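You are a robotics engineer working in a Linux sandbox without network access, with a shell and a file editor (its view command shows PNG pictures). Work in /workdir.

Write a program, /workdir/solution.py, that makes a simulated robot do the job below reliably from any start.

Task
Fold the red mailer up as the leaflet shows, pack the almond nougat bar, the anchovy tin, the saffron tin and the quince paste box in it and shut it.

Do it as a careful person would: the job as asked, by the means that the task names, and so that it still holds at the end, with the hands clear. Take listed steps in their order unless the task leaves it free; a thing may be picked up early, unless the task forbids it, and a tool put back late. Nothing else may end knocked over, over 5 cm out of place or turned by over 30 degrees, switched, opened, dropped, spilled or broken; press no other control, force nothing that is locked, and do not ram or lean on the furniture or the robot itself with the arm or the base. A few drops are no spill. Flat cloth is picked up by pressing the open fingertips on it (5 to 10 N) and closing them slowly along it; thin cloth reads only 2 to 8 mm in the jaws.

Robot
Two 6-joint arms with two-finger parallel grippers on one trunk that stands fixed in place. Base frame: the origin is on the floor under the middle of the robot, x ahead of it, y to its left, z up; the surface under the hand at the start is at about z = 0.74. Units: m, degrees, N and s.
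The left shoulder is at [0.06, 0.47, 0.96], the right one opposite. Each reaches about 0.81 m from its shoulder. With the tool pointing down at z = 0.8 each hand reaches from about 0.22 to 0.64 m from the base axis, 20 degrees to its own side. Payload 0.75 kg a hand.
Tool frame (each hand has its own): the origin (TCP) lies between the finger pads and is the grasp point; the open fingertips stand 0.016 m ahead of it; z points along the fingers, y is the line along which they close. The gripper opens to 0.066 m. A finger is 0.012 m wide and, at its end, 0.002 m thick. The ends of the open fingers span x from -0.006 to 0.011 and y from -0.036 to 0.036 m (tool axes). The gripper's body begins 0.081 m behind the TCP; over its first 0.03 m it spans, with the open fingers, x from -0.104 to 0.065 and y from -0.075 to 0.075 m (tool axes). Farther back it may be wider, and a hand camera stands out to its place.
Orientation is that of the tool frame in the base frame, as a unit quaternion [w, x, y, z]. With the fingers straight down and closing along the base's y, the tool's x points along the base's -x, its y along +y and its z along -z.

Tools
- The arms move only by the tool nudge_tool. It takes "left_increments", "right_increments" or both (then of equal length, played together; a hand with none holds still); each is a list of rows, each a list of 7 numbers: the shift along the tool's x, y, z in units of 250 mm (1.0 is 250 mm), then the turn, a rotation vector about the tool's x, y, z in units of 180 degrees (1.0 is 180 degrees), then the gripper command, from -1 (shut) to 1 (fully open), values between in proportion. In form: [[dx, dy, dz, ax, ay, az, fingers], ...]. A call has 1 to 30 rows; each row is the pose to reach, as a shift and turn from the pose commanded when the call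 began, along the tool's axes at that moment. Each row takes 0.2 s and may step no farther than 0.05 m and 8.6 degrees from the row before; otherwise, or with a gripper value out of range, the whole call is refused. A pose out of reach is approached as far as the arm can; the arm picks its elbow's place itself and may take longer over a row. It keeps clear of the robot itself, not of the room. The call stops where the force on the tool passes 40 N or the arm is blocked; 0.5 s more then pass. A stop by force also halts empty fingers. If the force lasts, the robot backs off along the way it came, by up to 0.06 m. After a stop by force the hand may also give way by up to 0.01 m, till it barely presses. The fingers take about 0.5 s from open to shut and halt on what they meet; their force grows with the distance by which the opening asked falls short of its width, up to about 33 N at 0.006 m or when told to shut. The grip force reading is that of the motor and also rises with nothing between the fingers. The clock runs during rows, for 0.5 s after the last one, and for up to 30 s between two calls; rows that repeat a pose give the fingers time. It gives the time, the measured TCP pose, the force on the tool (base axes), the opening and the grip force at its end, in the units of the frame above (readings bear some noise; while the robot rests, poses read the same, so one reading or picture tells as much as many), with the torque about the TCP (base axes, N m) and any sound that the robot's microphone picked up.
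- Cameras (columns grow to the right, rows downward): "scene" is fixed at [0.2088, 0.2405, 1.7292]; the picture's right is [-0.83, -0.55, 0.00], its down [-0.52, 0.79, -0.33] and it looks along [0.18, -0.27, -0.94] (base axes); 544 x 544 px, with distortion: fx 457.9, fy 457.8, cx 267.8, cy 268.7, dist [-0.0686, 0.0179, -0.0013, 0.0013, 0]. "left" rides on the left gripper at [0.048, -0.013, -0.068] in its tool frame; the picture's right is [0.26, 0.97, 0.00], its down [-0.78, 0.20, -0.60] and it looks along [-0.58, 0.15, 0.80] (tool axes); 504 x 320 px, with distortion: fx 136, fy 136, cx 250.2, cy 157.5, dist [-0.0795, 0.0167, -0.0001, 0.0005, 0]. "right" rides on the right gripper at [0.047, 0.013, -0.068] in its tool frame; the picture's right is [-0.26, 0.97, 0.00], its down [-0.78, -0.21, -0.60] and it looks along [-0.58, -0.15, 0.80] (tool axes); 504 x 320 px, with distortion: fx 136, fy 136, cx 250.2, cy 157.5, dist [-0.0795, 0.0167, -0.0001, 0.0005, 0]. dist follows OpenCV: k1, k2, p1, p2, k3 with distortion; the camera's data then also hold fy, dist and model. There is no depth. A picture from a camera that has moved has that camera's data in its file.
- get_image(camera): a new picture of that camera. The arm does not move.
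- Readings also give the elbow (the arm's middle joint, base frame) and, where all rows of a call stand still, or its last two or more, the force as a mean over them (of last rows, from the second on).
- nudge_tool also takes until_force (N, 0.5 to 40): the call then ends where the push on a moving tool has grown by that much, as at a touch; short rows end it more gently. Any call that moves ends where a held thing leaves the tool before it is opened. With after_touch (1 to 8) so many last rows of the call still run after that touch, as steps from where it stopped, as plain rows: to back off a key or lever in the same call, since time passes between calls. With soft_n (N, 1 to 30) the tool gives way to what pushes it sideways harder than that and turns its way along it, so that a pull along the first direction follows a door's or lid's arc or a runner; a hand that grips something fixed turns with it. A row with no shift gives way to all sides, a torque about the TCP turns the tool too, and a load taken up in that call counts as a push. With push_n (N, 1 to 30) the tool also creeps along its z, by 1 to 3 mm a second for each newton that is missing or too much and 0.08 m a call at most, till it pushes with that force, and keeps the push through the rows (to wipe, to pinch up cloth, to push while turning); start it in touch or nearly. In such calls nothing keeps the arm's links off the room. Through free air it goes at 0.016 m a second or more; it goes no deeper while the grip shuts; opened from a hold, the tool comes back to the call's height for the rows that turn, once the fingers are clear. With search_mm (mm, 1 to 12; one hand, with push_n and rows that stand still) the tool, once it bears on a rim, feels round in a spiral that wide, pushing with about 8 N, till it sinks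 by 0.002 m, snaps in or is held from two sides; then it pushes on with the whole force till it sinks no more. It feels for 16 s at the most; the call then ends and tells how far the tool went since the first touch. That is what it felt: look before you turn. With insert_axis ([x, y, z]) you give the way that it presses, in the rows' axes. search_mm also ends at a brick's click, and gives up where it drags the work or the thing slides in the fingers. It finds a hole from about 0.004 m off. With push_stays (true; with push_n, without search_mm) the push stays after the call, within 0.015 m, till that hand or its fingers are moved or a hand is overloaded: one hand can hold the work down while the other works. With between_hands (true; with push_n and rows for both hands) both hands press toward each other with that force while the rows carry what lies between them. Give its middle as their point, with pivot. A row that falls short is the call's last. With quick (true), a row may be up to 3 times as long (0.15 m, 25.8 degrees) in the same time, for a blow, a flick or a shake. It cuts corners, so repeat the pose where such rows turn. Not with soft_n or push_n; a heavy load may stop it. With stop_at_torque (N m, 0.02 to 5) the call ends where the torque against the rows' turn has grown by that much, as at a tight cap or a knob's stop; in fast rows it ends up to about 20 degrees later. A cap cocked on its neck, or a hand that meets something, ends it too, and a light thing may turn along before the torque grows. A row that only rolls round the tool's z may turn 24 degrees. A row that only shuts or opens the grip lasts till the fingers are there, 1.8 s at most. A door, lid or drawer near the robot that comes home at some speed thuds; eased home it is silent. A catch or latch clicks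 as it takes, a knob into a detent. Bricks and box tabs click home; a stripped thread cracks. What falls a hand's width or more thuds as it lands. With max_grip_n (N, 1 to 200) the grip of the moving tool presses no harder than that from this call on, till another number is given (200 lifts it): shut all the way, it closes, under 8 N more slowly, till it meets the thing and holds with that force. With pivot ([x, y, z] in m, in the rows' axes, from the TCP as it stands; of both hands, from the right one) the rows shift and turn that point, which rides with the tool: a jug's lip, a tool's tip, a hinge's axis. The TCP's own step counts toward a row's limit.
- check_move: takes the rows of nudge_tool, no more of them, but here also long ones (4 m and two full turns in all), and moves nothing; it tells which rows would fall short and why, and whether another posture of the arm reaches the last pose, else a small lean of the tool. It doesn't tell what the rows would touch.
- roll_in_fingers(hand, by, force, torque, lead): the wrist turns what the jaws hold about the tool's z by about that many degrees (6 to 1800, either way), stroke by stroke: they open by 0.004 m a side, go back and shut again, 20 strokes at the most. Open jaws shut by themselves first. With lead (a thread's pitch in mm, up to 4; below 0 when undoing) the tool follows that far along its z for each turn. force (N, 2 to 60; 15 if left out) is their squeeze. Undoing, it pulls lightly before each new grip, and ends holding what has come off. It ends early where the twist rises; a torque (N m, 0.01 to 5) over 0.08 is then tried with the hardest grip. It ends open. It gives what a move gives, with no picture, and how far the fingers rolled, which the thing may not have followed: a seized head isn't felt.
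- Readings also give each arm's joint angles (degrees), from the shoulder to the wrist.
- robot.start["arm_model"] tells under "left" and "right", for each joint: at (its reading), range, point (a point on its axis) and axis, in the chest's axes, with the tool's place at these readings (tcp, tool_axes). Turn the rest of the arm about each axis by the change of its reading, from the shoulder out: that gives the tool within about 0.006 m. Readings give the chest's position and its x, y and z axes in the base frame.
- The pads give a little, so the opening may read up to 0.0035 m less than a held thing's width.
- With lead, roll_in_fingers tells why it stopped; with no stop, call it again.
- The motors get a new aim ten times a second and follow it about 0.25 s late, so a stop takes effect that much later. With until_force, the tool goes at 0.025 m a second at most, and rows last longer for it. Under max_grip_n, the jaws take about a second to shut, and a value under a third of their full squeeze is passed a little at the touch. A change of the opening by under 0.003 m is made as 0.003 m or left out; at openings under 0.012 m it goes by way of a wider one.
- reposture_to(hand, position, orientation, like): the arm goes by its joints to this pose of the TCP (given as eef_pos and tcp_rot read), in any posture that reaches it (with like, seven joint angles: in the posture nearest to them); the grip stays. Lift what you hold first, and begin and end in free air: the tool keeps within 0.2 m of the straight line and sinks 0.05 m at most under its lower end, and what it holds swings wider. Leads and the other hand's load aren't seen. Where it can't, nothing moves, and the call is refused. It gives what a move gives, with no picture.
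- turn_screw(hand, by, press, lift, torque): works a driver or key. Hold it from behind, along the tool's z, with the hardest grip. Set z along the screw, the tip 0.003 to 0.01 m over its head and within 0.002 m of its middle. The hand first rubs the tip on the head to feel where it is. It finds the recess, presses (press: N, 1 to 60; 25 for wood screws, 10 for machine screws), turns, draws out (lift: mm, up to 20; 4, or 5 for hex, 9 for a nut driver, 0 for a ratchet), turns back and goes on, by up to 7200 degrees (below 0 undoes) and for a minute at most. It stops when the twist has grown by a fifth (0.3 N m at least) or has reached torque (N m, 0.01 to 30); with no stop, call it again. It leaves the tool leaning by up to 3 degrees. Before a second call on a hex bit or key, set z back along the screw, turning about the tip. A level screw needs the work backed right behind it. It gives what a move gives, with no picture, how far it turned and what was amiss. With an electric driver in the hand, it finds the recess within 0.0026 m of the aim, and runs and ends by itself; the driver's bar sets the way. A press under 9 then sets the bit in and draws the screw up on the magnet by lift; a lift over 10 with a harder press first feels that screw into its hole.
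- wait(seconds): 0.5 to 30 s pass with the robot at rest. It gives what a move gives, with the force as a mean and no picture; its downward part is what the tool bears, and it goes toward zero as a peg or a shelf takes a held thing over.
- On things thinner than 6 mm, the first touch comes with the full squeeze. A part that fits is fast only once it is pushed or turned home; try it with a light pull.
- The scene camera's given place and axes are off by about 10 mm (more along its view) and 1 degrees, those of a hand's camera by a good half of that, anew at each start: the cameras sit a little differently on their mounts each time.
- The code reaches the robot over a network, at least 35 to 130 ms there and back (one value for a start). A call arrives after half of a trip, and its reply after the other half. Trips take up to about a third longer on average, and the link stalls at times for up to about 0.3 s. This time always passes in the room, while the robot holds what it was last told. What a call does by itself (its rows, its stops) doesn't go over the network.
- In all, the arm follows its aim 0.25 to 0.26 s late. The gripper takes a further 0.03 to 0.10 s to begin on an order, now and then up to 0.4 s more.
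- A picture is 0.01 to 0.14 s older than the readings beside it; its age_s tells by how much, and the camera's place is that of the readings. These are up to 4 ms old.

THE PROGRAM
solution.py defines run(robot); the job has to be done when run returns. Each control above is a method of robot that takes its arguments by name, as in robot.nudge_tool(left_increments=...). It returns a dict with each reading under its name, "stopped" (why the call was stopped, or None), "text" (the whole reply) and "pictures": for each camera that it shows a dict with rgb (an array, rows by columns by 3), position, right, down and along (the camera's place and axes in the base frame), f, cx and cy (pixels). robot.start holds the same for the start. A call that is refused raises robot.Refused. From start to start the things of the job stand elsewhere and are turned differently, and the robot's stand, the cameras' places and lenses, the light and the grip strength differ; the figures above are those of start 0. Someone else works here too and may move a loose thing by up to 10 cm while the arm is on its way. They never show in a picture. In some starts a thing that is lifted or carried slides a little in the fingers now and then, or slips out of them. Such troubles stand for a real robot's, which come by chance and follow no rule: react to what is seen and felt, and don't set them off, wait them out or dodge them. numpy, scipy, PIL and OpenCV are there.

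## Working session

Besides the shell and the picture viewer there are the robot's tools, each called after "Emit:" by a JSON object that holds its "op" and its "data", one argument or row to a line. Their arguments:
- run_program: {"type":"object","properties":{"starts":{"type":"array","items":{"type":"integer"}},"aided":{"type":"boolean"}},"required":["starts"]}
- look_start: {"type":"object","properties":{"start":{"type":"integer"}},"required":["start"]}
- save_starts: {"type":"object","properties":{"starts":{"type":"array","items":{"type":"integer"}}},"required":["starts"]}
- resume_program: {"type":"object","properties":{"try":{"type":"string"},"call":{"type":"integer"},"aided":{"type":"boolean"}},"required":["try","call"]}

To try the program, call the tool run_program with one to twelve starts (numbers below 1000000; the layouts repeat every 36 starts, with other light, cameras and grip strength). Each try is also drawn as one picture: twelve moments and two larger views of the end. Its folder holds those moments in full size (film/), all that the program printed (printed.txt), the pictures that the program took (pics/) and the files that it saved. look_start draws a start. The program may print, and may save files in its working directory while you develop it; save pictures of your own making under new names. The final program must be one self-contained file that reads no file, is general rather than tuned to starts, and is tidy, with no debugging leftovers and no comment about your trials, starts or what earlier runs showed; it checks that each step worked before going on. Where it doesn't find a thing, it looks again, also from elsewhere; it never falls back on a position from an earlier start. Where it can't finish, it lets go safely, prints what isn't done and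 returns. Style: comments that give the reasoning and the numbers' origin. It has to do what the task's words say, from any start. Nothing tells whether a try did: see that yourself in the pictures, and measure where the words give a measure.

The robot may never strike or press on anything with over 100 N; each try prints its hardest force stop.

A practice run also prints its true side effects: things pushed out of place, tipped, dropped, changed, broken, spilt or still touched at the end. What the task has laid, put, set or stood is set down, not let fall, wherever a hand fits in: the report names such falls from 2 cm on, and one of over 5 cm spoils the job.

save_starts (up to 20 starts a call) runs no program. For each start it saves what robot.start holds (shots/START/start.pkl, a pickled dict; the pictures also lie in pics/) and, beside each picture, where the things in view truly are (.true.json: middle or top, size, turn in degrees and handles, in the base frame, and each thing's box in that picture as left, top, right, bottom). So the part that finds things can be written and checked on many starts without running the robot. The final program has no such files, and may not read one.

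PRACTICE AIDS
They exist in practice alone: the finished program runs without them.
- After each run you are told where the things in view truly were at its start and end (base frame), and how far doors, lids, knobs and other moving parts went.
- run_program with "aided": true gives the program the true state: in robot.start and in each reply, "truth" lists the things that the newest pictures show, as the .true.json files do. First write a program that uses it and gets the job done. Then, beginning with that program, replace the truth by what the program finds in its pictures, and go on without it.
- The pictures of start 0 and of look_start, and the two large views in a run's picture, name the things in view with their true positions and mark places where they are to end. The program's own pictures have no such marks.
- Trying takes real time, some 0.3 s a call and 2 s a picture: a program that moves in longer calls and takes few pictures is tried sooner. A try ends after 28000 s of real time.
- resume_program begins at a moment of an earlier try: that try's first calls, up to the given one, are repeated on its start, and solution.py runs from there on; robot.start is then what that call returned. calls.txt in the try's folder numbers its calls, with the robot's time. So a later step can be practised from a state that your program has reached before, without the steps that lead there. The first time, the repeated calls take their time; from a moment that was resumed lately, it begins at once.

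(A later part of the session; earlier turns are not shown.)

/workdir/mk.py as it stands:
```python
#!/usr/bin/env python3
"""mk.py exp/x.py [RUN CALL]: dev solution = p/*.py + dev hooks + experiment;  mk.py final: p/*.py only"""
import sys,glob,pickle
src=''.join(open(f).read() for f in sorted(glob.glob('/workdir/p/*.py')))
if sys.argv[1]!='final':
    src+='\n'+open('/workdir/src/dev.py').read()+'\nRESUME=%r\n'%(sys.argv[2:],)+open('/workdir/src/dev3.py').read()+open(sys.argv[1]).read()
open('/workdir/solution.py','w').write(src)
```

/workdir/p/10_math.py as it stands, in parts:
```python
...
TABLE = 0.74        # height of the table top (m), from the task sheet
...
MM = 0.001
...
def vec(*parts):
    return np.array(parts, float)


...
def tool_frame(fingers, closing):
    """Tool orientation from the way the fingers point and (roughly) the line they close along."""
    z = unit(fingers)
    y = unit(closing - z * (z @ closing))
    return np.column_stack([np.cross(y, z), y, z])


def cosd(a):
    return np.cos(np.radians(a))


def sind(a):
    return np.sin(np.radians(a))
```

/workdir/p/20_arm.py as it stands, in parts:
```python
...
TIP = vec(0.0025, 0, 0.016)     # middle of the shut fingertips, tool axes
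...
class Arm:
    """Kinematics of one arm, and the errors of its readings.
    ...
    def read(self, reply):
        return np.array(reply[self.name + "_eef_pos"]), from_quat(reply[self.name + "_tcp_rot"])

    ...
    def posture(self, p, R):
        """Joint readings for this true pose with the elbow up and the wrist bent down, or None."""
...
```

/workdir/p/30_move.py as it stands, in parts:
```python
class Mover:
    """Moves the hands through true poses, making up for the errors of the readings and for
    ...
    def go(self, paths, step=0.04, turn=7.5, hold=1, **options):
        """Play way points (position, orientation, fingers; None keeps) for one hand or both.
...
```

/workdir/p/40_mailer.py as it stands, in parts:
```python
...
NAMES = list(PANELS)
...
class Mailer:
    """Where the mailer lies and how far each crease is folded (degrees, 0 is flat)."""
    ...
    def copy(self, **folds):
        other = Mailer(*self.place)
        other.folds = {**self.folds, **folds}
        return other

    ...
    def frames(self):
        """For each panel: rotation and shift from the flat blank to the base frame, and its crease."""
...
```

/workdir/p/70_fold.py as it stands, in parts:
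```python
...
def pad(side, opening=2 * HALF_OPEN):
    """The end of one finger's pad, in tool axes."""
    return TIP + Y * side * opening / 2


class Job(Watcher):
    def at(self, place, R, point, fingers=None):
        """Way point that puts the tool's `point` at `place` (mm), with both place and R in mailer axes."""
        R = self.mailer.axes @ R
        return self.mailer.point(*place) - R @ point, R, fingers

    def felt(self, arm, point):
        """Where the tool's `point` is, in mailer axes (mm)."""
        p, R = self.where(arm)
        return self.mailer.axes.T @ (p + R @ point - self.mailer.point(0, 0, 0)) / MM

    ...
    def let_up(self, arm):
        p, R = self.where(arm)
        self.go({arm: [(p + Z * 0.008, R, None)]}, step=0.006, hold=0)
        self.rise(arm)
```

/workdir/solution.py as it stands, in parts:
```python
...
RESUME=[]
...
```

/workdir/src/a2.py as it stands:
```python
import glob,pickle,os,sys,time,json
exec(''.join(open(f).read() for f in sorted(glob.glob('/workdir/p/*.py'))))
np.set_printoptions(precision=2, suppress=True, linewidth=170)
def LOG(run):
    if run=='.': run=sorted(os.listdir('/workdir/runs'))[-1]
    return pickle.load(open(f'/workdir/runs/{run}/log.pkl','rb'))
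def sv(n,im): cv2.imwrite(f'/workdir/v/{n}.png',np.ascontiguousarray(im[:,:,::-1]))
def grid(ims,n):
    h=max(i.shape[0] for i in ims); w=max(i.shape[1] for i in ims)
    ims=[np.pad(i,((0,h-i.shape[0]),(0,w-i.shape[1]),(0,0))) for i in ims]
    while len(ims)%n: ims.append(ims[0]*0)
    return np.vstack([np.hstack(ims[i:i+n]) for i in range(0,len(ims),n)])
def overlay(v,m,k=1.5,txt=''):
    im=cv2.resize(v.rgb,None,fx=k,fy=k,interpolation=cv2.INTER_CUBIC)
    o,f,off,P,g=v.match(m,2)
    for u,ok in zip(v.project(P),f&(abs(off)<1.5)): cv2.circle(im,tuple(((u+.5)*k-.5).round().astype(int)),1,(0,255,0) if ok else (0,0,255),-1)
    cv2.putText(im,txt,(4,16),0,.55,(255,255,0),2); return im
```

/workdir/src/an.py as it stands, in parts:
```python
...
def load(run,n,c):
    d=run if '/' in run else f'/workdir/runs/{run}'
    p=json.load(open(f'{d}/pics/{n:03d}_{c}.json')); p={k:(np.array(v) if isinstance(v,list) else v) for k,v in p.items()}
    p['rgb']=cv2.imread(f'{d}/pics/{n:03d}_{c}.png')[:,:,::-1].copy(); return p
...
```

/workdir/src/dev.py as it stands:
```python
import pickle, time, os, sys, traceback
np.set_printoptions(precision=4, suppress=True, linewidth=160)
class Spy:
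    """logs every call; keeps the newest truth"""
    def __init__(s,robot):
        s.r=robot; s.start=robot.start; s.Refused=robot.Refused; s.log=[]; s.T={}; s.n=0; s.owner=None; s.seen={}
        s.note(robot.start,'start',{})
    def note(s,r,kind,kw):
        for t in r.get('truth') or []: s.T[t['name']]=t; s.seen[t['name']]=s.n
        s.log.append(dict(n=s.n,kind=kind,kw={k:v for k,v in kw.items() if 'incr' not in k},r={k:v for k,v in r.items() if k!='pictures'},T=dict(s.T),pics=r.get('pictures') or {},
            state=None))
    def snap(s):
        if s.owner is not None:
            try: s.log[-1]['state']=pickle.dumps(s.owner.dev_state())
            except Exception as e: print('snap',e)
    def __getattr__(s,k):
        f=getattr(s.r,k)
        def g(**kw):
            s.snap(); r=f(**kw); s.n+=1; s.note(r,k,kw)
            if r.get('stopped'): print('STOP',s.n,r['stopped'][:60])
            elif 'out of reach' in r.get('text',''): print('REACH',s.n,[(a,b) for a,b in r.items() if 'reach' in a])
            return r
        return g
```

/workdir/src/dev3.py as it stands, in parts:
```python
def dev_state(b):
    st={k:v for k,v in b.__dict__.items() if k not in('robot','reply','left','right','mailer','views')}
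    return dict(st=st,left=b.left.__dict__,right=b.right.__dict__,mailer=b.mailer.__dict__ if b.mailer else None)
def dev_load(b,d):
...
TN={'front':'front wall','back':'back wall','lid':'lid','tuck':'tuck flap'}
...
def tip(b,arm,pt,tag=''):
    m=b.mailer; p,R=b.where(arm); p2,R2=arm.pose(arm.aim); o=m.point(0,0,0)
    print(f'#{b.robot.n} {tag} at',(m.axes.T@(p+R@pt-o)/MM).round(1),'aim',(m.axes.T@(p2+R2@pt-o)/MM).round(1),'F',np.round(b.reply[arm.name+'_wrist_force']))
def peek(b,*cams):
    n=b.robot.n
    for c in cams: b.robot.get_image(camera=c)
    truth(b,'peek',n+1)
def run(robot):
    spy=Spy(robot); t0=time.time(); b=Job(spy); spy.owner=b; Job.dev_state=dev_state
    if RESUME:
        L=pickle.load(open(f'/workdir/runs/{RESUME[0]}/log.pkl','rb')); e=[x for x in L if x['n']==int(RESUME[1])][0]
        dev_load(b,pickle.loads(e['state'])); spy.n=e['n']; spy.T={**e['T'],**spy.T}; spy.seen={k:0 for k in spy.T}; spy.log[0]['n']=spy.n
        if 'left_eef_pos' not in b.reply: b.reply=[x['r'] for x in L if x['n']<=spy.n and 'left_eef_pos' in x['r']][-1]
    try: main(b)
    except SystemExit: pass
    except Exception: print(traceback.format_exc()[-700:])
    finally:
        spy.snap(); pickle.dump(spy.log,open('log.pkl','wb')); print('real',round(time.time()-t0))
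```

View /workdir/start0/pics/000_scene.png

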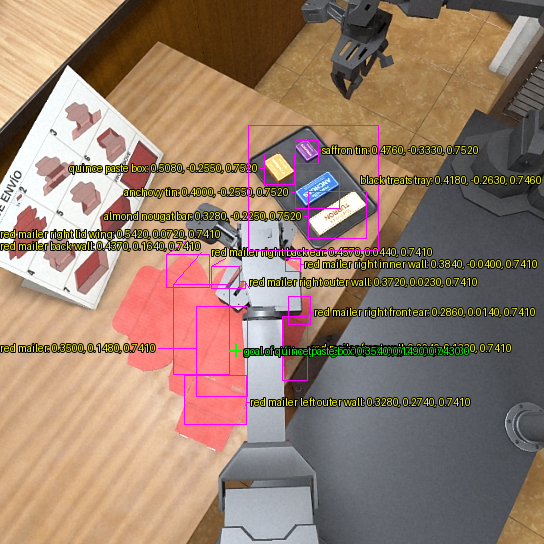

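Emit:
{"op": "run_program", "data": {
  "starts": [0,5,13],
  "aided": true
}}

```text
start 0: the program ran to its end; ended at 92 s after 52 calls; force stops 0; side effects: parcel right side is still touched; parcel right roll is still touched; picture: runs/014_start0/film.png
truly, at the start (base frame, m): red mailer middle [0.35, 0.148, 0.741], turned -80.0 degrees; almond nougat bar middle [0.328, -0.225, 0.752], turned 67.0 degrees; red mailer inside top [0.354, 0.149, 0.743], turned -80.0 degrees; anchovy tin middle [0.4, -0.255, 0.752], turned 67.0 degrees; saffron tin middle [0.476, -0.333, 0.752], turned 157.0 degrees; quince paste box middle [0.508, -0.255, 0.752], turned 157.0 degrees; red mailer right outer wall middle [0.372, 0.023, 0.741], turned to -0.0 degrees (shut 90.0, open 0.0); red mailer right front ear middle [0.286, 0.014, 0.741], turned to -0.0 degrees (shut 90.0, open 0.0); red mailer right wall top middle [0.378, -0.009, 0.741], turned to 0.0 degrees (shut 90.0, open 0.0); red mailer front wall middle [0.264, 0.133, 0.741], turned to 0.0 degrees (shut 90.0, open 0.0); red mailer right back ear middle [0.457, 0.044, 0.741], turned to 0.0 degrees (shut 90.0, open 0.0); red mailer right inner wall middle [0.384, -0.04, 0.741], turned to 0.0 degrees (shut 90.0, open 0.0); red mailer back wall middle [0.437, 0.164, 0.741], turned to -0.0 degrees (shut 90.0, open 0.0); black treats tray middle [0.418, -0.263, 0.746], turned 67.0 degrees; red mailer left outer wall middle [0.328, 0.274, 0.741], turned to -0.0 degrees (shut 90.0, open 0.0); red mailer right lid wing middle [0.542, 0.072, 0.741], turned to 0.0 degrees (shut 90.0, open 0.0)
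truly, at the end (base frame, m): red mailer middle [0.351, 0.149, 0.742], turned -80.0 degrees; almond nougat bar middle [0.328, -0.225, 0.752], turned 67.0 degrees; red mailer inside top [0.355, 0.149, 0.743], turned -80.0 degrees; anchovy tin middle [0.4, -0.255, 0.752], turned 67.0 degrees; saffron tin middle [0.476, -0.333, 0.752], turned 157.0 degrees; quince paste box middle [0.508, -0.255, 0.752], turned 157.0 degrees; red mailer right outer wall middle [0.373, 0.023, 0.741], turned to -0.0 degrees (shut 90.0, open 0.0); red mailer right wall top middle [0.378, -0.009, 0.741], turned to 0.2 degrees (shut 90.0, open 0.0); red mailer right back ear middle [0.457, 0.044, 0.742], turned to 0.1 degrees (shut 90.0, open 0.0); red mailer left back ear middle [0.415, 0.283, 0.743], turned to 3.6 degrees (shut 90.0, open 0.0); red mailer right inner wall middle [0.384, -0.04, 0.742], turned to -0.0 degrees (shut 90.0, open 0.0); red mailer left outer wall middle [0.329, 0.274, 0.742], turned to -0.0 degrees (shut 90.0, open 0.0); red mailer left lid wing middle [0.505, 0.285, 0.742], turned to 0.0 degrees (shut 90.0, open 0.0); red mailer left wall top middle [0.323, 0.306, 0.742], turned to -0.0 degrees (shut 90.0, open 0.0); red mailer right front ear middle [0.286, 0.014, 0.742], turned to 0.1 degrees (shut 90.0, open 0.0); red mailer back wall middle [0.438, 0.164, 0.741], turned to 0.0 degrees (shut 90.0, open 0.0)
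truly, parts that move: red mailer right outer wall turns from 90 (shut) to 0 (open) degrees: -0 at the start, -0 to 0.1 on the way, -0 at the end; red mailer right front ear turns from 90 (shut) to 0 (open) degrees: -0 at the start, -0 to 0.1 on the way, 0.1 at the end; red mailer right wall top turns from 90 (shut) to 0 (open) degrees: 0 at the start, 0 to 0.2 on the way, 0.2 at the end; red mailer front wall turns from 90 (shut) to 0 (open) degrees: 0 at the start, 0 to 0 on the way, -0 at the end; red mailer right back ear turns from 90 (shut) to 0 (open) degrees: 0 at the start, 0 to 0.1 on the way, 0.1 at the end; red mailer right inner wall turns from 90 (shut) to 0 (open) degrees: 0 at the start, 0 to 0 on the way, -0 at the end; red mailer back wall turns from 90 (shut) to 0 (open) degrees: -0 at the start, -0 to -0 on the way, 0 at the end; red mailer left outer wall turns from 90 (shut) to 0 (open) degrees: -0 at the start, -0 to -0 on the way, -0 at the end
#36 cal: box [0.35, 0.148, 0.741] yaw 10 tilt 0 est [0.358 0.148 9.491] 
#39 hold at [  34.7 -128.5    4.3] aim [  30.5 -139.1  -15.6] F [ 5.  9. 13.]
#42 hover: box [0.35, 0.148, 0.742] yaw 10 tilt 0 est [0.358 0.149 9.468] 
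#43 planted at [ 78.5 154.2   2.1] aim [ 78.  154.7  -1.5] F [-8.  2. 12.]
#44 pushed at [ 78.7 149.    1.8] aim [ 78.  143.7   2.1] F [-9.  6.  5.]
#45 a10 at [ 80.  148.4   8.9] aim [ 78.  143.   10.6] F [ 1.  4. -7.]
#46 peek: box [0.351, 0.149, 0.742] yaw 10 tilt 0 est [0.358 0.149 9.468] LBE 8/0
#47 a20 at [ 80.  147.   16.3] aim [ 78.  140.7  18.8] F [-0.  4. -7.]
#48 peek: box [0.351, 0.149, 0.742] yaw 10 tilt 0 est [0.358 0.149 9.468] LBE 15/0
#49 a30 at [ 78.4 136.7  28. ] aim [ 78.  137.1  26.6] F [-1.  2. -5.]
#50 peek: box [0.351, 0.149, 0.742] yaw 10 tilt 0 est [0.358 0.149 9.468] LBE 4/0
#51 a40 at [ 78.  132.3  32.7] aim [ 78.  132.2  33.6] F [-0.  1. -6.]
#52 peek: box [0.351, 0.149, 0.742] yaw 10 tilt 0 est [0.358 0.149 9.468] LBE 4/0
real 389

start 5: the program ran to its end; ended at 91 s after 52 calls; force stops 0; side effects: parcel right side is still touched; parcel right roll is still touched; picture: runs/014_start5/film.png
truly, at the start (base frame, m): red mailer middle [0.344, 0.061, 0.741], turned -80.0 degrees; almond nougat bar middle [0.395, -0.266, 0.752], turned 75.0 degrees; red mailer inside top [0.348, 0.061, 0.743], turned -80.0 degrees; anchovy tin middle [0.47, -0.287, 0.752], turned 75.0 degrees; saffron tin middle [0.555, -0.354, 0.752], turned 165.0 degrees; quince paste box middle [0.577, -0.273, 0.752], turned 165.0 degrees; red mailer back wall middle [0.431, 0.075, 0.741], turned to -0.0 degrees (shut 90.0, open 0.0); red mailer front wall middle [0.258, 0.046, 0.741], turned to 0.0 degrees (shut 90.0, open 0.0); red mailer right outer wall middle [0.365, -0.065, 0.741], turned to -0.0 degrees (shut 90.0, open 0.0); red mailer right back ear middle [0.45, -0.044, 0.741], turned to 0.0 degrees (shut 90.0, open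 0.0); red mailer right front ear middle [0.279, -0.073, 0.741], turned to -0.0 degrees (shut 90.0, open 0.0); red mailer left outer wall middle [0.323, 0.186, 0.741], turned to -0.0 degrees (shut 90.0, open 0.0); black treats tray middle [0.489, -0.292, 0.746], turned 75.0 degrees; red mailer right wall top middle [0.371, -0.097, 0.741], turned to 0.0 degrees (shut 90.0, open 0.0); red mailer left back ear middle [0.41, 0.194, 0.741], turned to 0.0 degrees (shut 90.0, open 0.0); red mailer left front ear middle [0.239, 0.166, 0.741], turned to -0.0 degrees (shut 90.0, open 0.0)
truly, at the end (base frame, m): red mailer middle [0.345, 0.06, 0.742], turned -81.0 degrees; almond nougat bar middle [0.395, -0.266, 0.752], turned 75.0 degrees; red mailer inside top [0.349, 0.061, 0.743], turned -81.0 degrees; anchovy tin middle [0.47, -0.287, 0.752], turned 75.0 degrees; saffron tin middle [0.555, -0.354, 0.752], turned 165.0 degrees; quince paste box middle [0.577, -0.273, 0.752], turned 165.0 degrees; red mailer right outer wall middle [0.366, -0.065, 0.741], turned to 0.0 degrees (shut 90.0, open 0.0); red mailer right wall top middle [0.371, -0.097, 0.741], turned to 0.0 degrees (shut 90.0, open 0.0); red mailer right back ear middle [0.45, -0.045, 0.742], turned to 0.5 degrees (shut 90.0, open 0.0); red mailer left back ear middle [0.411, 0.194, 0.743], turned to 3.2 degrees (shut 90.0, open 0.0); red mailer right inner wall middle [0.376, -0.129, 0.742], turned to 0.0 degrees (shut 90.0, open 0.0); red mailer left outer wall middle [0.324, 0.186, 0.742], turned to -0.0 degrees (shut 90.0, open 0.0); red mailer left wall top middle [0.319, 0.218, 0.742], turned to -0.0 degrees (shut 90.0, open 0.0); red mailer left lid wing middle [0.5, 0.196, 0.742], turned to -0.0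 degrees (shut 90.0, open 0.0); red mailer back wall middle [0.432, 0.075, 0.742], turned to -0.0 degrees (shut 90.0, open 0.0); red mailer right front ear middle [0.279, -0.073, 0.742], turned to 0.5 degrees (shut 90.0, open 0.0)
truly, parts that move: red mailer back wall turns from 90 (shut) to 0 (open) degrees: -0 at the start, -0 to -0 on the way, -0 at the end; red mailer front wall turns from 90 (shut) to 0 (open) degrees: 0 at the start, 0 to 0 on the way, 0 at the end; red mailer right outer wall turns from 90 (shut) to 0 (open) degrees: -0 at the start, -0 to 0.5 on the way, 0 at the end; red mailer right back ear turns from 90 (shut) to 0 (open) degrees: 0 at the start, 0 to 0.5 on the way, 0.5 at the end; red mailer right front ear turns from 90 (shut) to 0 (open) degrees: -0 at the start, -0 to 0.5 on the way, 0.5 at the end; red mailer left outer wall turns from 90 (shut) to 0 (open) degrees: -0 at the start, -0 to -0 on the way, -0 at the end; red mailer right wall top turns from 90 (shut) to 0 (open) degrees: 0 at the start, 0 to 0 on the way, 0 at the end; red mailer left back ear turns from 90 (shut) to 0 (open) degrees: 0 at the start, 0 to 12.4 on the way, 3.2 at the end
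#36 cal: box [0.344, 0.061, 0.741] yaw 10 tilt 0 est [0.345 0.058 8.898] 
#39 hold at [  36.1 -130.8    2.3] aim [  32.  -137.8  -11.4] F [-4. -5. 15.]
#42 hover: box [0.344, 0.061, 0.742] yaw 10 tilt 0 est [0.346 0.059 8.933] 
#43 planted at [ 76.5 154.5   1.4] aim [ 78.  154.7  -1.5] F [-10.   6.  13.]
#44 pushed at [ 78.8 149.5   1.4] aim [ 78.  143.7   1.4] F [-10.  10.   7.]
#45 a10 at [ 79.4 148.9   6.8] aim [ 78.  143.    9.9] F [ 2.  4. -8.]
#46 peek: box [0.345, 0.061, 0.742] yaw 9 tilt 0 est [0.346 0.059 8.933] LBE 6/0
#47 a20 at [ 79.5 147.5  15.5] aim [ 78.  140.7  18.1] F [-1.  5. -7.]
#48 peek: box [0.345, 0.061, 0.742] yaw 9 tilt 1 est [0.346 0.059 8.933] LBE 12/0
#49 a30 at [ 77.3 138.   25.4] aim [ 78.  137.1  25.9] F [-2.  1. -5.]
#50 peek: box [0.345, 0.06, 0.742] yaw 9 tilt 0 est [0.346 0.059 8.933] LBE 3/0
#51 a40 at [ 76.9 133.5  31.8] aim [ 78.  132.2  32.9] F [-1.  2. -7.]
#52 peek: box [0.345, 0.06, 0.742] yaw 9 tilt 0 est [0.346 0.059 8.933] LBE 3/0
real 401

start 13: the program ran to its end; ended at 94 s after 52 calls; force stops 0; side effects: parcel right side is still touched; parcel right roll is still touched; picture: runs/014_start13/film.png
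truly, at the start (base frame, m): red mailer middle [0.406, 0.235, 0.741], turned -82.0 degrees; almond nougat bar middle [0.448, -0.284, 0.752], turned 155.0 degrees; red mailer inside top [0.41, 0.236, 0.743], turned -82.0 degrees; anchovy tin middle [0.481, -0.213, 0.752], turned 155.0 degrees; saffron tin middle [0.561, -0.141, 0.752], turned -115.0 degrees; quince paste box middle [0.485, -0.105, 0.752], turned -115.0 degrees; black treats tray middle [0.489, -0.195, 0.746], turned 155.0 degrees; red mailer right front ear middle [0.338, 0.103, 0.741], turned to -0.0 degrees (shut 90.0, open 0.0); red mailer front wall middle [0.319, 0.222, 0.741], turned to 0.0 degrees (shut 90.0, open 0.0); red mailer right outer wall middle [0.425, 0.109, 0.741], turned to -0.0 degrees (shut 90.0, open 0.0); red mailer right wall top middle [0.429, 0.077, 0.741], turned to 0.0 degrees (shut 90.0, open 0.0); red mailer right inner wall middle [0.434, 0.045, 0.741], turned to 0.0 degrees (shut 90.0, open 0.0); red mailer right back ear middle [0.509, 0.128, 0.741], turned to 0.0 degrees (shut 90.0, open 0.0); red mailer left front ear middle [0.303, 0.342, 0.741], turned to -0.0 degrees (shut 90.0, open 0.0); red mailer back wall middle [0.494, 0.248, 0.741], turned to -0.0 degrees (shut 90.0, open 0.0); red mailer left outer wall middle [0.388, 0.361, 0.741], turned to -0.0 degrees (shut 90.0, open 0.0)
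truly, at the end (base frame, m): red mailer middle [0.407, 0.235, 0.742], turned -82.0 degrees; almond nougat bar middle [0.448, -0.284, 0.752], turned 155.0 degrees; red mailer inside top [0.411, 0.235, 0.743], turned -82.0 degrees; anchovy tin middle [0.481, -0.213, 0.752], turned 155.0 degrees; saffron tin middle [0.561, -0.141, 0.752], turned -115.0 degrees; quince paste box middle [0.485, -0.105, 0.752], turned -115.0 degrees; red mailer right outer wall middle [0.424, 0.108, 0.741], turned to -0.0 degrees (shut 90.0, open 0.0); red mailer right wall top middle [0.429, 0.076, 0.741], turned to 0.1 degrees (shut 90.0, open 0.0); red mailer left back ear middle [0.476, 0.366, 0.744], turned to 4.5 degrees (shut 90.0, open 0.0); red mailer right back ear middle [0.509, 0.127, 0.742], turned to 0.4 degrees (shut 90.0, open 0.0); red mailer right inner wall middle [0.433, 0.045, 0.742], turned to 0.0 degrees (shut 90.0, open 0.0); red mailer left outer wall middle [0.389, 0.361, 0.742], turned to 0.0 degrees (shut 90.0, open 0.0); red mailer left wall top middle [0.385, 0.393, 0.742], turned to -0.0 degrees (shut 90.0, open 0.0); red mailer left lid wing middle [0.566, 0.366, 0.742], turned to -0.0 degrees (shut 90.0, open 0.0); red mailer right front ear middle [0.338, 0.103, 0.742], turned to 0.4 degrees (shut 90.0, open 0.0); red mailer back wall middle [0.494, 0.247, 0.741], turned to 0.0 degrees (shut 90.0, open 0.0)
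truly, parts that move: red mailer right front ear turns from 90 (shut) to 0 (open) degrees: -0 at the start, -0 to 0.4 on the way, 0.4 at the end; red mailer front wall turns from 90 (shut) to 0 (open) degrees: 0 at the start, 0 to 0 on the way, -0 at the end; red mailer right outer wall turns from 90 (shut) to 0 (open) degrees: -0 at the start, -0 to 0.3 on the way, -0 at the end; red mailer right wall top turns from 90 (shut) to 0 (open) degrees: 0 at the start, 0 to 0.1 on the way, 0.1 at the end; red mailer right inner wall turns from 90 (shut) to 0 (open) degrees: 0 at the start, 0 to 0 on the way, 0 at the end; red mailer right back ear turns from 90 (shut) to 0 (open) degrees: 0 at the start, 0 to 0.4 on the way, 0.4 at the end; red mailer left front ear turns from 90 (shut) to 0 (open) degrees: -0 at the start, -0 to -0 on the way, -0 at the end; red mailer back wall turns from 90 (shut) to 0 (open) degrees: -0 at the start, -0 to -0 on the way, 0 at the end
#36 cal: box [0.406, 0.235, 0.741] yaw 8 tilt 0 est [0.408 0.232 7.991] 
#39 hold at [  33.  -130.1    5.6] aim [  25.4 -145.4  -25.1] F [-2. -4. 14.]
#42 hover: box [0.406, 0.235, 0.742] yaw 8 tilt 0 est [0.409 0.232 8.04 ] 
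#43 planted at [ 78.5 155.    1.7] aim [ 78.  154.7  -1.5] F [-11.   3.  11.]
#44 pushed at [ 79.7 149.9   2.4] aim [ 78.  143.7   1.7] F [-5.  3. -3.]
#45 a10 at [ 81.1 149.3   9.4] aim [ 78.  143.   10.2] F [ 5.  3. -7.]
#46 peek: box [0.407, 0.235, 0.742] yaw 8 tilt 0 est [0.409 0.232 8.04 ] LBE 8/0
#47 a20 at [ 81.  147.8  17.6] aim [ 78.  140.8  18.4] F [ 3.  4. -6.]
#48 peek: box [0.407, 0.235, 0.742] yaw 8 tilt 0 est [0.409 0.232 8.04 ] LBE 15/0
#49 a30 at [ 78.1 136.5  26.2] aim [ 78.  137.1  26.2] F [ 2.  0. -7.]
#50 peek: box [0.407, 0.235, 0.742] yaw 8 tilt 0 est [0.409 0.232 8.04 ] LBE 4/0
#51 a40 at [ 77.2 132.1  33. ] aim [ 78.  132.2  33.2] F [-1. -0. -7.]
#52 peek: box [0.407, 0.235, 0.742] yaw 8 tilt 0 est [0.409 0.232 8.04 ] LBE 4/0
real 390
```

```bash
cd /workdir && cat >> src/dev3.py <<'E'
HULL=np.array([(x,y,z) for x in(-25,25) for y in(-78,78) for z in(-69,-94)]+[(65,y,z) for y in(-35,35) for z in(-65,-100)]+[(-104,y,z) for y in(-30,30) for z in(-85,-115)]+[(x,y,-39) for x in(-26,30) for y in(-29,29)])*MM
def clear(p,R): return ((HULL@R.T+p)[:,2].min()-TABLE)/MM
def grip_on(m,name,tipflat,Rflat,pt=TIP):
    Rs,ts=m.frames()[:2]; i=NAMES.index(name); R=Rs[i]@Rflat
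    return Rs[i]@(vec(*tipflat)*MM)+ts[i]-R@pt,R
E
cat > /tmp/t.py <<'E'
exec(open('/workdir/src/a2.py').read())
exec(open('/workdir/src/dev3.py').read())
L=LOG('014_start0'); arm=Arm(pickle.load(open('/workdir/shots/0/start.pkl','rb')),'left'); m=Mailer(.358,.149,0)
for d in(15,25,35):
  Rf=tool_frame(-Y*cosd(d)-X*sind(d),-Z)
  print('delta',d)
  for w,e in((0,45),(0,55),(30,45),(60,35),(90,0),(120,-35),(150,-45),(165,-45),(165,-55)):
    p,R=grip_on(m.copy(**{'back':w,'left back ear':e}),'left back ear',(80,112,0),Rf); q=arm.posture(p,R)
    print(w,e,round(clear(p,R)),None if q is None else np.degrees(q).round())
E
python3 /tmp/t.py
```

```text
delta 15
0 45 11 [  9.  44.  97.  52.  64. -32.]
0 55 32 [ 13.  41.  96.  43.  61. -20.]
30 45 28 [ 11.  32. 119.  79.  41. -76.]
60 35 3 [   8.   36.  132.  115.   54. -139.]
90 0 -17 [   0.   50.  113.   86.   76. -162.]
120 -35 3 None
150 -45 28 [ 10.  34. 115.  62.  52. 159.]
165 -45 25 [ 12.  30. 125.  80.  41. 133.]
165 -55 47 [ 16.  27. 122.  65.  35. 150.]
delta 25
0 45 4 [  9.  50.  86.  46.  76. -26.]
0 55 24 [ 13.  48.  85.  39.  74. -16.]
30 45 35 [ 11.  34. 111.  60.  47. -57.]
60 35 19 [  10.   32.  128.  100.   45. -122.]
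90 0 0 [   2.   44.  115.   83.   66. -157.]
120 -35 19 None
150 -45 35 [ 13.  29. 122.  72.  40. 152.]
165 -45 26 [ 15.  28. 132. 103.  35. 114.]
165 -55 45 [ 20.  24. 130.  87.  25. 130.]
delta 35
0 45 -4 [ 10.  57.  74.  42.  89. -22.]
0 55 15 [ 13.  55.  73.  36.  87. -12.]
30 45 40 [ 12.  38. 102.  47.  57. -45.]
60 35 35 [  12.   30.  122.   79.   40. -101.]
90 0 18 [   5.   38.  117.   78.   56. -150.]
120 -35 35 [  10.   34.  112.   59.   52. -173.]
150 -45 40 [ 17.  26. 129.  90.  30. 139.]
165 -45 20 [ 20.  27. 138. 133.  34.  91.]
165 -55 38 [ 24.  23. 136. 129.  20.  94.]
```

```bash
cd /workdir && cat > exp/f2.py <<'E'
def peel(b,arm,edge,inward,radius,side,tilt=30):
    R=tool_frame(inward*sind(tilt)-Z*cosd(tilt),-side*inward); pt=pad(side)
    W=lambda d,z:b.at(edge+inward*d+Z*z,R,pt,1)
    b.go({arm:[W(-6,25)]},hold=0)
    b.go({arm:[W(-5,6),W(-5,-1.5)]},step=.005); tip(b,arm,pt,'planted'); z0=b.felt(arm,pt)[2]
    arc=lambda a,deep:W(radius-(radius-deep)*cosd(a),z0+(radius-deep)*sind(a))
    b.go({arm:[W(-3,z0-1),W(2,z0-.5),W(6,z0)]+[arc(a,6) for a in(8,16,24,32)]},step=.008); tip(b,arm,pt,'lift1'); peek(b,arm.name)
    b.go({arm:[W(-6,z0+28),W(-6,z0+5),W(-4,z0-1)]},step=.012); tip(b,arm,pt,'planted2'); peek(b,arm.name)
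    b.go({arm:[W(4,z0)]+[arc(a,d) for a,d in((8,6),(16,8),(24,12),(32,18),(40,22))]},step=.008); tip(b,arm,pt,'lift2'); peek(b,arm.name)
def main(b):
    L,Rr=b.left,b.right
    peel(b,L,vec(80,149.7,0),-Y,55,1)
    d=28; Rf=tool_frame(-Y*cosd(d)-X*sind(d),-Z); m=b.mailer
    G=lambda w,e,pt,f,up=0:(lambda p,R:(p+Z*up,R,f))(*grip_on(m.copy(**{'back':w,'left back ear':e}),'left back ear',(76,112,0),Rf,pt))
    b.go({L:[G(0,55,pad(1)-Y*.0013,1)]},step=.01); peek(b,'left')
    b.go({L:[G(0,55,pad(1,.033*(1+f))-Y*.0013,f) for f in np.linspace(.8,-.9,8)]+[G(0,55,TIP,-1)]},hold=2); peek(b,'left'); print(b.reply['left_grip_width'])
    b.let_up(Rr)
    for w,e,up in((0,55,.03),(30,45,0),(60,35,.0),(90,0,.012),(110,-25,0.005)):
        b.go({L:[G(w,e,TIP,-1,up)]}); print(w,e,up); peek(b,'left','right','scene')
    b.go({L:[G(110,-25,TIP,-1,.08)]}); peek(b,'left','right','scene')
E
python3 mk.py exp/f2.py 014_start0 42
```

```text
(no output)
```

Emit:
{"op": "resume_program", "data": {
  "try": "014_start0",
  "call": 42,
  "aided": true
}}

```text
start 0: the program crashed; ended at 81 s after 0 calls; force stops 0; side effects: parcel right side is still touched; parcel right roll is still touched; picture: runs/015_start0/film.png
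truly, at the start (base frame, m): red mailer middle [0.35, 0.148, 0.741], turned -80.0 degrees; almond nougat bar middle [0.328, -0.225, 0.752], turned 67.0 degrees; red mailer inside top [0.354, 0.149, 0.743], turned -80.0 degrees; anchovy tin middle [0.4, -0.255, 0.752], turned 67.0 degrees; saffron tin middle [0.476, -0.333, 0.752], turned 157.0 degrees; quince paste box middle [0.508, -0.255, 0.752], turned 157.0 degrees; red mailer right outer wall middle [0.372, 0.023, 0.741], turned to -0.0 degrees (shut 90.0, open 0.0); red mailer right front ear middle [0.286, 0.014, 0.741], turned to -0.0 degrees (shut 90.0, open 0.0); red mailer right wall top middle [0.378, -0.009, 0.741], turned to 0.0 degrees (shut 90.0, open 0.0); red mailer front wall middle [0.264, 0.133, 0.741], turned to 0.0 degrees (shut 90.0, open 0.0); red mailer right back ear middle [0.457, 0.044, 0.741], turned to 0.0 degrees (shut 90.0, open 0.0); red mailer right inner wall middle [0.384, -0.04, 0.741], turned to 0.0 degrees (shut 90.0, open 0.0); red mailer back wall middle [0.437, 0.164, 0.741], turned to -0.0 degrees (shut 90.0, open 0.0); black treats tray middle [0.418, -0.263, 0.746], turned 67.0 degrees; red mailer left outer wall middle [0.328, 0.274, 0.741], turned to -0.0 degrees (shut 90.0, open 0.0); red mailer right lid wing middle [0.542, 0.072, 0.741], turned to 0.0 degrees (shut 90.0, open 0.0)
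truly, at the end (base frame, m): red mailer middle [0.35, 0.148, 0.742], turned -80.0 degrees; almond nougat bar middle [0.328, -0.225, 0.752], turned 67.0 degrees; red mailer inside top [0.354, 0.149, 0.743], turned -80.0 degrees; anchovy tin middle [0.4, -0.255, 0.752], turned 67.0 degrees; saffron tin middle [0.476, -0.333, 0.752], turned 157.0 degrees; quince paste box middle [0.508, -0.255, 0.752], turned 157.0 degrees; red mailer right outer wall middle [0.372, 0.023, 0.741], turned to -0.0 degrees (shut 90.0, open 0.0); red mailer right wall top middle [0.378, -0.009, 0.741], turned to 0.2 degrees (shut 90.0, open 0.0); red mailer left back ear middle [0.414, 0.283, 0.741], turned to 0.0 degrees (shut 90.0, open 0.0); red mailer right back ear middle [0.457, 0.044, 0.741], turned to 0.0 degrees (shut 90.0, open 0.0); red mailer right inner wall middle [0.384, -0.04, 0.742], turned to 0.0 degrees (shut 90.0, open 0.0); red mailer left outer wall middle [0.328, 0.274, 0.742], turned to -0.0 degrees (shut 90.0, open 0.0); red mailer left wall top middle [0.322, 0.306, 0.742], turned to -0.0 degrees (shut 90.0, open 0.0); red mailer left lid wing middle [0.504, 0.286, 0.742], turned to 0.0 degrees (shut 90.0, open 0.0); red mailer left inner wall middle [0.316, 0.337, 0.742], turned to -0.0 degrees (shut 90.0, open 0.0); red mailer right front ear middle [0.286, 0.014, 0.742], turned to -0.0 degrees (shut 90.0, open 0.0)
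truly, parts that move: red mailer right outer wall turns from 90 (shut) to 0 (open) degrees: -0 at the start, -0 to -0 on the way, -0 at the end; red mailer right front ear turns from 90 (shut) to 0 (open) degrees: -0 at the start, -0 to -0 on the way, -0 at the end; red mailer right wall top turns from 90 (shut) to 0 (open) degrees: 0 at the start, 0 to 0.2 on the way, 0.2 at the end; red mailer front wall turns from 90 (shut) to 0 (open) degrees: 0 at the start, 0 to 0 on the way, -0 at the end; red mailer right back ear turns from 90 (shut) to 0 (open) degrees: 0 at the start, 0 to 0 on the way, 0 at the end; red mailer right inner wall turns from 90 (shut) to 0 (open) degrees: 0 at the start, 0 to 0 on the way, 0 at the end; red mailer back wall turns from 90 (shut) to 0 (open) degrees: -0 at the start, -0 to -0 on the way, 0 at the end; red mailer left outer wall turns from 90 (shut) to 0 (open) degrees: -0 at the start, -0 to -0 on the way, -0 at the end
Traceback (most recent call last):
  File "solution.py", line 760, in run
    spy=Spy(robot); t0=time.time(); b=Job(spy); spy.owner=b; Job.dev_state=dev_state
                                      ~~~^^^^^
  File "solution.py", line 543, in __init__
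    super().__init__(robot)
    ~~~~~~~~~~~~~~~~^^^^^^^
  File "solution.py", line 200, in __init__
    self.left, self.right = Arm(robot.start, "left"), Arm(robot.start, "right")
                                                      ~~~^^^^^^^^^^^^^^^^^^^^^^
  File "solution.py", line 96, in __init__
    (p, R), view = self.commanded, View(start["pictures"][name])
                                        ~~~~~~~~~~~~~~~~~^^^^^^
KeyError: 'right'
```

```bash
cd /workdir && python3 - <<'E'
s=open('src/dev3.py').read()
s=s.replace("t0=time.time(); b=Job(spy); spy.owner=b; Job.dev_state=dev_state\n    if RESUME:\n","t0=time.time(); b=Job.__new__(Job) if RESUME else Job(spy); spy.owner=b; Job.dev_state=dev_state\n    if RESUME:\n        b.robot,b.reply,b.left,b.right=spy,spy.start,Arm.__new__(Arm),Arm.__new__(Arm)\n")
s=s.replace("        if 'left_eef_pos' not in b.reply: b.reply=[x['r'] for x in L if x['n']<=spy.n and 'left_eef_pos' in x['r']][-1]\n","        if 'left_eef_pos' not in b.reply: b.reply=b.dev_reply\n")
s=s.replace("    return dict(st=st,","    st['dev_reply']={k:v for k,v in b.reply.items() if k not in('pictures','truth')}\n    return dict(st=st,")
s=s.replace("b.reply=b.dev_reply","b.reply=getattr(b,'dev_reply',None) or [x['r'] for x in L if x['n']<=spy.n and 'left_eef_pos' in x['r']][-1]")
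open('src/dev3.py','w').write(s)
E
python3 mk.py exp/f2.py 014_start0 42; python3 - <<'E'
exec(open('/workdir/src/a2.py').read())
L=LOG('014_start0'); print([(e['n'],e['kind'],list(e['pics']),e['state'] is not None) for e in L[38:46]]); print(list(L[42]['r']))
print(np.degrees(Arm(pickle.load(open('/workdir/shots/0/start.pkl','rb')),'left').limits))
E
```

```text
[(38, 'nudge_tool', [], True), (39, 'nudge_tool', [], True), (40, 'nudge_tool', [], True), (41, 'nudge_tool', [], True), (42, 'get_image', ['left'], True), (43, 'nudge_tool', [], True), (44, 'nudge_tool', [], True), (45, 'nudge_tool', [], True)]
['stopped', 'text', 'taken', 'truth']
[[-175.  175.]
 [-104.   70.]
 [   2.  178.]
 [-175.  175.]
 [-105.  126.]
 [-175.  175.]]
```

```bash
cd /workdir && python3 - <<'E'
s=open('src/dev.py').read()
s=s.replace("s.snap(); r=f(**kw)","(k=='get_image') and s.snap(); r=f(**kw)")
open('src/dev.py','w').write(s)
s=open('src/dev3.py').read()
s=s.replace("def run(robot):","def _snapping(f):\n    def g(b,*a,**k):\n        b.robot.snap(); return f(b,*a,**k)\n    return g\nMover.go=_snapping(Mover.go); Mover.travel=_snapping(Mover.travel)\ndef run(robot):")
open('src/dev3.py','w').write(s)
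import pickle
for n in(0,5,13):
    f=f'runs/014_start{n}/log.pkl'; L=pickle.load(open(f,'rb')); a,c=pickle.loads(L[41]['state']),pickle.loads(L[42]['state']); c['left'],c['right']=a['left'],a['right']; L[42]['state']=pickle.dumps(c); pickle.dump(L,open(f,'wb'))
E
python3 mk.py exp/f2.py 014_start0 42
```

```text
(no output)
```

Emit:
{"op": "resume_program", "data": {
  "try": "014_start0",
  "call": 42,
  "aided": true
}}

```text
start 0: the program ran to its end; ended at 107 s after 30 calls; force stops 0; side effects: none; picture: runs/016_start0/film.png
truly, at the start (base frame, m): red mailer middle [0.35, 0.148, 0.741], turned -80.0 degrees; almond nougat bar middle [0.328, -0.225, 0.752], turned 67.0 degrees; red mailer inside top [0.354, 0.149, 0.743], turned -80.0 degrees; anchovy tin middle [0.4, -0.255, 0.752], turned 67.0 degrees; saffron tin middle [0.476, -0.333, 0.752], turned 157.0 degrees; quince paste box middle [0.508, -0.255, 0.752], turned 157.0 degrees; red mailer right outer wall middle [0.372, 0.023, 0.741], turned to -0.0 degrees (shut 90.0, open 0.0); red mailer right front ear middle [0.286, 0.014, 0.741], turned to -0.0 degrees (shut 90.0, open 0.0); red mailer right wall top middle [0.378, -0.009, 0.741], turned to 0.0 degrees (shut 90.0, open 0.0); red mailer front wall middle [0.264, 0.133, 0.741], turned to 0.0 degrees (shut 90.0, open 0.0); red mailer right back ear middle [0.457, 0.044, 0.741], turned to 0.0 degrees (shut 90.0, open 0.0); red mailer right inner wall middle [0.384, -0.04, 0.741], turned to 0.0 degrees (shut 90.0, open 0.0); red mailer back wall middle [0.437, 0.164, 0.741], turned to -0.0 degrees (shut 90.0, open 0.0); black treats tray middle [0.418, -0.263, 0.746], turned 67.0 degrees; red mailer left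 outer wall middle [0.328, 0.274, 0.741], turned to -0.0 degrees (shut 90.0, open 0.0); red mailer right lid wing middle [0.542, 0.072, 0.741], turned to 0.0 degrees (shut 90.0, open 0.0)
truly, at the end (base frame, m): red mailer middle [0.349, 0.146, 0.742], turned -80.0 degrees; almond nougat bar middle [0.328, -0.225, 0.752], turned 67.0 degrees; red mailer inside top [0.353, 0.147, 0.743], turned -80.0 degrees; saffron tin middle [0.476, -0.333, 0.752], turned 157.0 degrees; quince paste box middle [0.508, -0.255, 0.752], turned 157.0 degrees; red mailer left back ear middle [0.414, 0.28, 0.742], turned to 1.2 degrees (shut 90.0, open 0.0); red mailer left outer wall middle [0.327, 0.271, 0.742], turned to 0.0 degrees (shut 90.0, open 0.0); red mailer left wall top middle [0.322, 0.303, 0.742], turned to -0.0 degrees (shut 90.0, open 0.0); red mailer left inner wall middle [0.316, 0.335, 0.742], turned to -0.0 degrees (shut 90.0, open 0.0); red mailer left lid wing middle [0.503, 0.283, 0.742], turned to 0.0 degrees (shut 90.0, open 0.0); red mailer back wall middle [0.436, 0.161, 0.742], turned to 0.0 degrees (shut 90.0, open 0.0); red mailer right outer wall middle [0.371, 0.02, 0.742], turned to -0.0 degrees (shut 90.0, open 0.0); red mailer right back ear middle [0.455, 0.041, 0.742], turned to 0.0 degrees (shut 90.0, open 0.0); red mailer right wall top middle [0.376, -0.012, 0.742], turned to 0.0 degrees (shut 90.0, open 0.0); red mailer right inner wall middle [0.382, -0.043, 0.742], turned to -0.0 degrees (shut 90.0, open 0.0); red mailer left front ear middle [0.243, 0.25, 0.742], turned to 0.0 degrees (shut 90.0, open 0.0)
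truly, parts that move: red mailer right outer wall turns from 90 (shut) to 0 (open) degrees: -0 at the start, -0 to -0 on the way, -0 at the end; red mailer right front ear turns from 90 (shut) to 0 (open) degrees: -0 at the start, -0 to -0 on the way, -0 at the end; red mailer right wall top turns from 90 (shut) to 0 (open) degrees: 0 at the start, 0 to 0.2 on the way, 0 at the end; red mailer front wall turns from 90 (shut) to 0 (open) degrees: 0 at the start, 0 to 0 on the way, 0 at the end; red mailer right back ear turns from 90 (shut) to 0 (open) degrees: 0 at the start, 0 to 0 on the way, 0 at the end; red mailer right inner wall turns from 90 (shut) to 0 (open) degrees: 0 at the start, 0 to 0 on the way, -0 at the end; red mailer back wall turns from 90 (shut) to 0 (open) degrees: -0 at the start, -0 to -0 on the way, 0 at the end; red mailer left outer wall turns from 90 (shut) to 0 (open) degrees: -0 at the start, -0 to -0 on the way, 0 at the end
#44 planted at [ 80.7 155.5   2.1] aim [ 80.  154.7  -1.5] F [-9.  6. 14.]
#45 lift1 at [ 79.7 135.5  27.7] aim [ 80.  136.3  28. ] F [-1. -0. -8.]
#46 peek: box [0.35, 0.148, 0.742] yaw 10 tilt 0 est [0.358 0.149 9.468] 
#47 planted2 at [ 81.  154.8   2. ] aim [ 80.  153.7   1.1] F [-7.  4.  9.]
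#48 peek: box [0.35, 0.148, 0.742] yaw 10 tilt 0 est [0.358 0.149 9.468] 
#49 lift2 at [ 81.7 120.5  24.3] aim [ 80.  120.   23.3] F [-7.  3.  2.]
#50 peek: box [0.35, 0.148, 0.742] yaw 10 tilt 0 est [0.358 0.149 9.468] 
#52 peek: box [0.35, 0.148, 0.742] yaw 10 tilt 0 est [0.358 0.149 9.468] 
#54 peek: box [0.35, 0.148, 0.742] yaw 10 tilt 0 est [0.358 0.149 9.468] 
0.0
0 55 0.03
#60 peek: box [0.349, 0.146, 0.742] yaw 10 tilt 0 est [0.358 0.149 9.468] 
30 45 0
#64 peek: box [0.349, 0.146, 0.742] yaw 10 tilt 0 est [0.358 0.149 9.468] 
60 35 0.0
#68 peek: box [0.349, 0.146, 0.742] yaw 10 tilt 0 est [0.358 0.149 9.468] 
90 0 0.012
#72 peek: box [0.349, 0.146, 0.742] yaw 10 tilt 0 est [0.358 0.149 9.468] 
Traceback (most recent call last):
  File "solution.py", line 772, in run
    try: main(b)
         ~~~~^^^
  File "solution.py", line 800, in main
    b.go({L:[G(w,e,TIP,-1,up)]}); print(w,e,up); peek(b,'left','right','scene')
    ~~~~^^^^^^^^^^^^^^^^^^^^^^^^
  File "solution.py", line 762, in g
    b.robot.snap(); return f(b,*a,**k)
                           ~^^^^^^^^^^
  File "solution.py", line 231, in go
    raise Failed(f"the {arm.name} hand can't reach {at.round(3)}")
<run_path>.Failed: the left hand can't reach [0.399 0.28  0.776]

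real 166
```

```bash
cd /workdir && python3 - <<'E'
exec(open('/workdir/src/a2.py').read())
L={e['n']:e for e in LOG('016_start0')}
ims=[cv2.resize(L[n]['pics']['left']['rgb'][60:260,130:380],None,fx=2,fy=2,interpolation=cv2.INTER_CUBIC) for n in(46,48,50)]
sv('a',grid(ims,3))
for n in (44,45,47,49): print(n,L[n]['r']['time'],L[n]['T']['red mailer left back ear']['now'])
E
```

```text
44 83.8 -0.0
45 86.0 0.0
47 87.8 0.0
49 90.4 1.2
```

View /workdir/v/a.png

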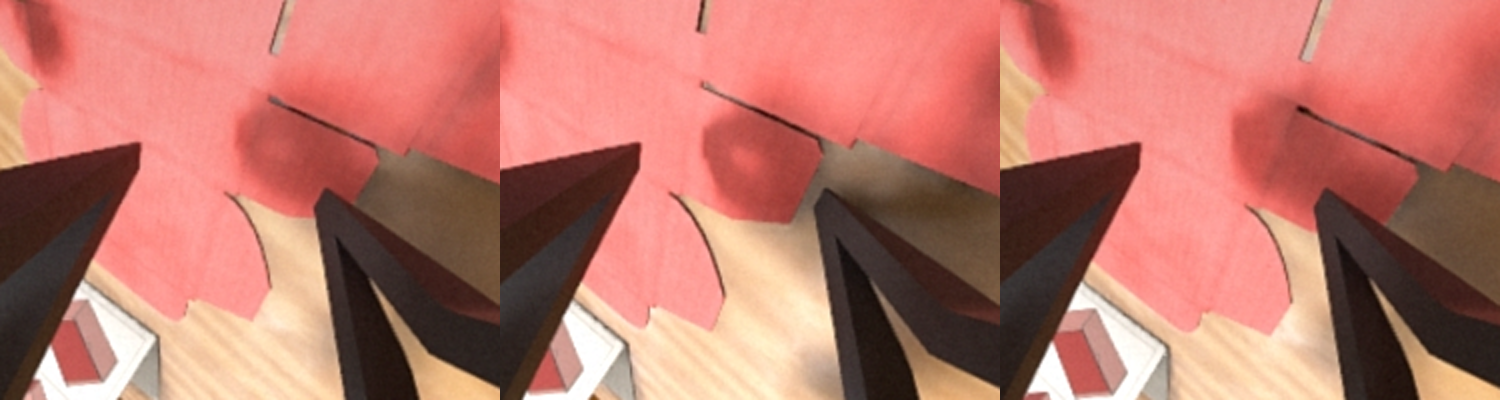

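```bash
cd /workdir && cat > exp/f2.py <<'E'
def ang(b,n): return b.robot.T['red mailer '+TN[n]]['now']
def peel(b,arm,name,edge,inward,radius,side,tilt=15):
    R=tool_frame(inward*sind(tilt)-Z*cosd(tilt),-side*inward); pt=pad(side)
    W=lambda d,z:b.at(edge+inward*d+Z*z,R,pt,1)
    b.go({arm:[W(-6,60)]},hold=0)
    for k in range(3):
        b.go({arm:[W(-6,25)]},hold=0)
        b.go({arm:[W(-4,6),W(-4,-1.5)]},step=.005); tip(b,arm,pt,'planted'); z0=b.felt(arm,pt)[2]
        b.go({arm:[W(-2,z0-1),W(8,z0-.8)]},step=.003); tip(b,arm,pt,'pushed')
        arc=lambda a,deep:W(radius-(radius-deep)*cosd(a),z0+(radius-deep)*sind(a))
        b.go({arm:[arc(a,d) for a,d in((6,8),(16,9),(26,10),(36,12),(44,16))]},step=.02); tip(b,arm,pt,'lift'); peek(b,arm.name)
        if ang(b,name)>25: break
        b.go({arm:[W(-6,z0+35)]},hold=0)
def main(b):
    L,Rr=b.left,b.right
    peel(b,L,'left front ear',vec(-80,149.7,0),-Y,55,1,12); b.go({L:[b.at(vec(-80,175,60),tool_frame(-Z,Y),pad(1))]});peek(b,'left')
    peel(b,L,'left back ear',vec(80,149.7,0),-Y,55,1,30)
E
python3 mk.py exp/f2.py 014_start0 42
```

```text
(no output)
```

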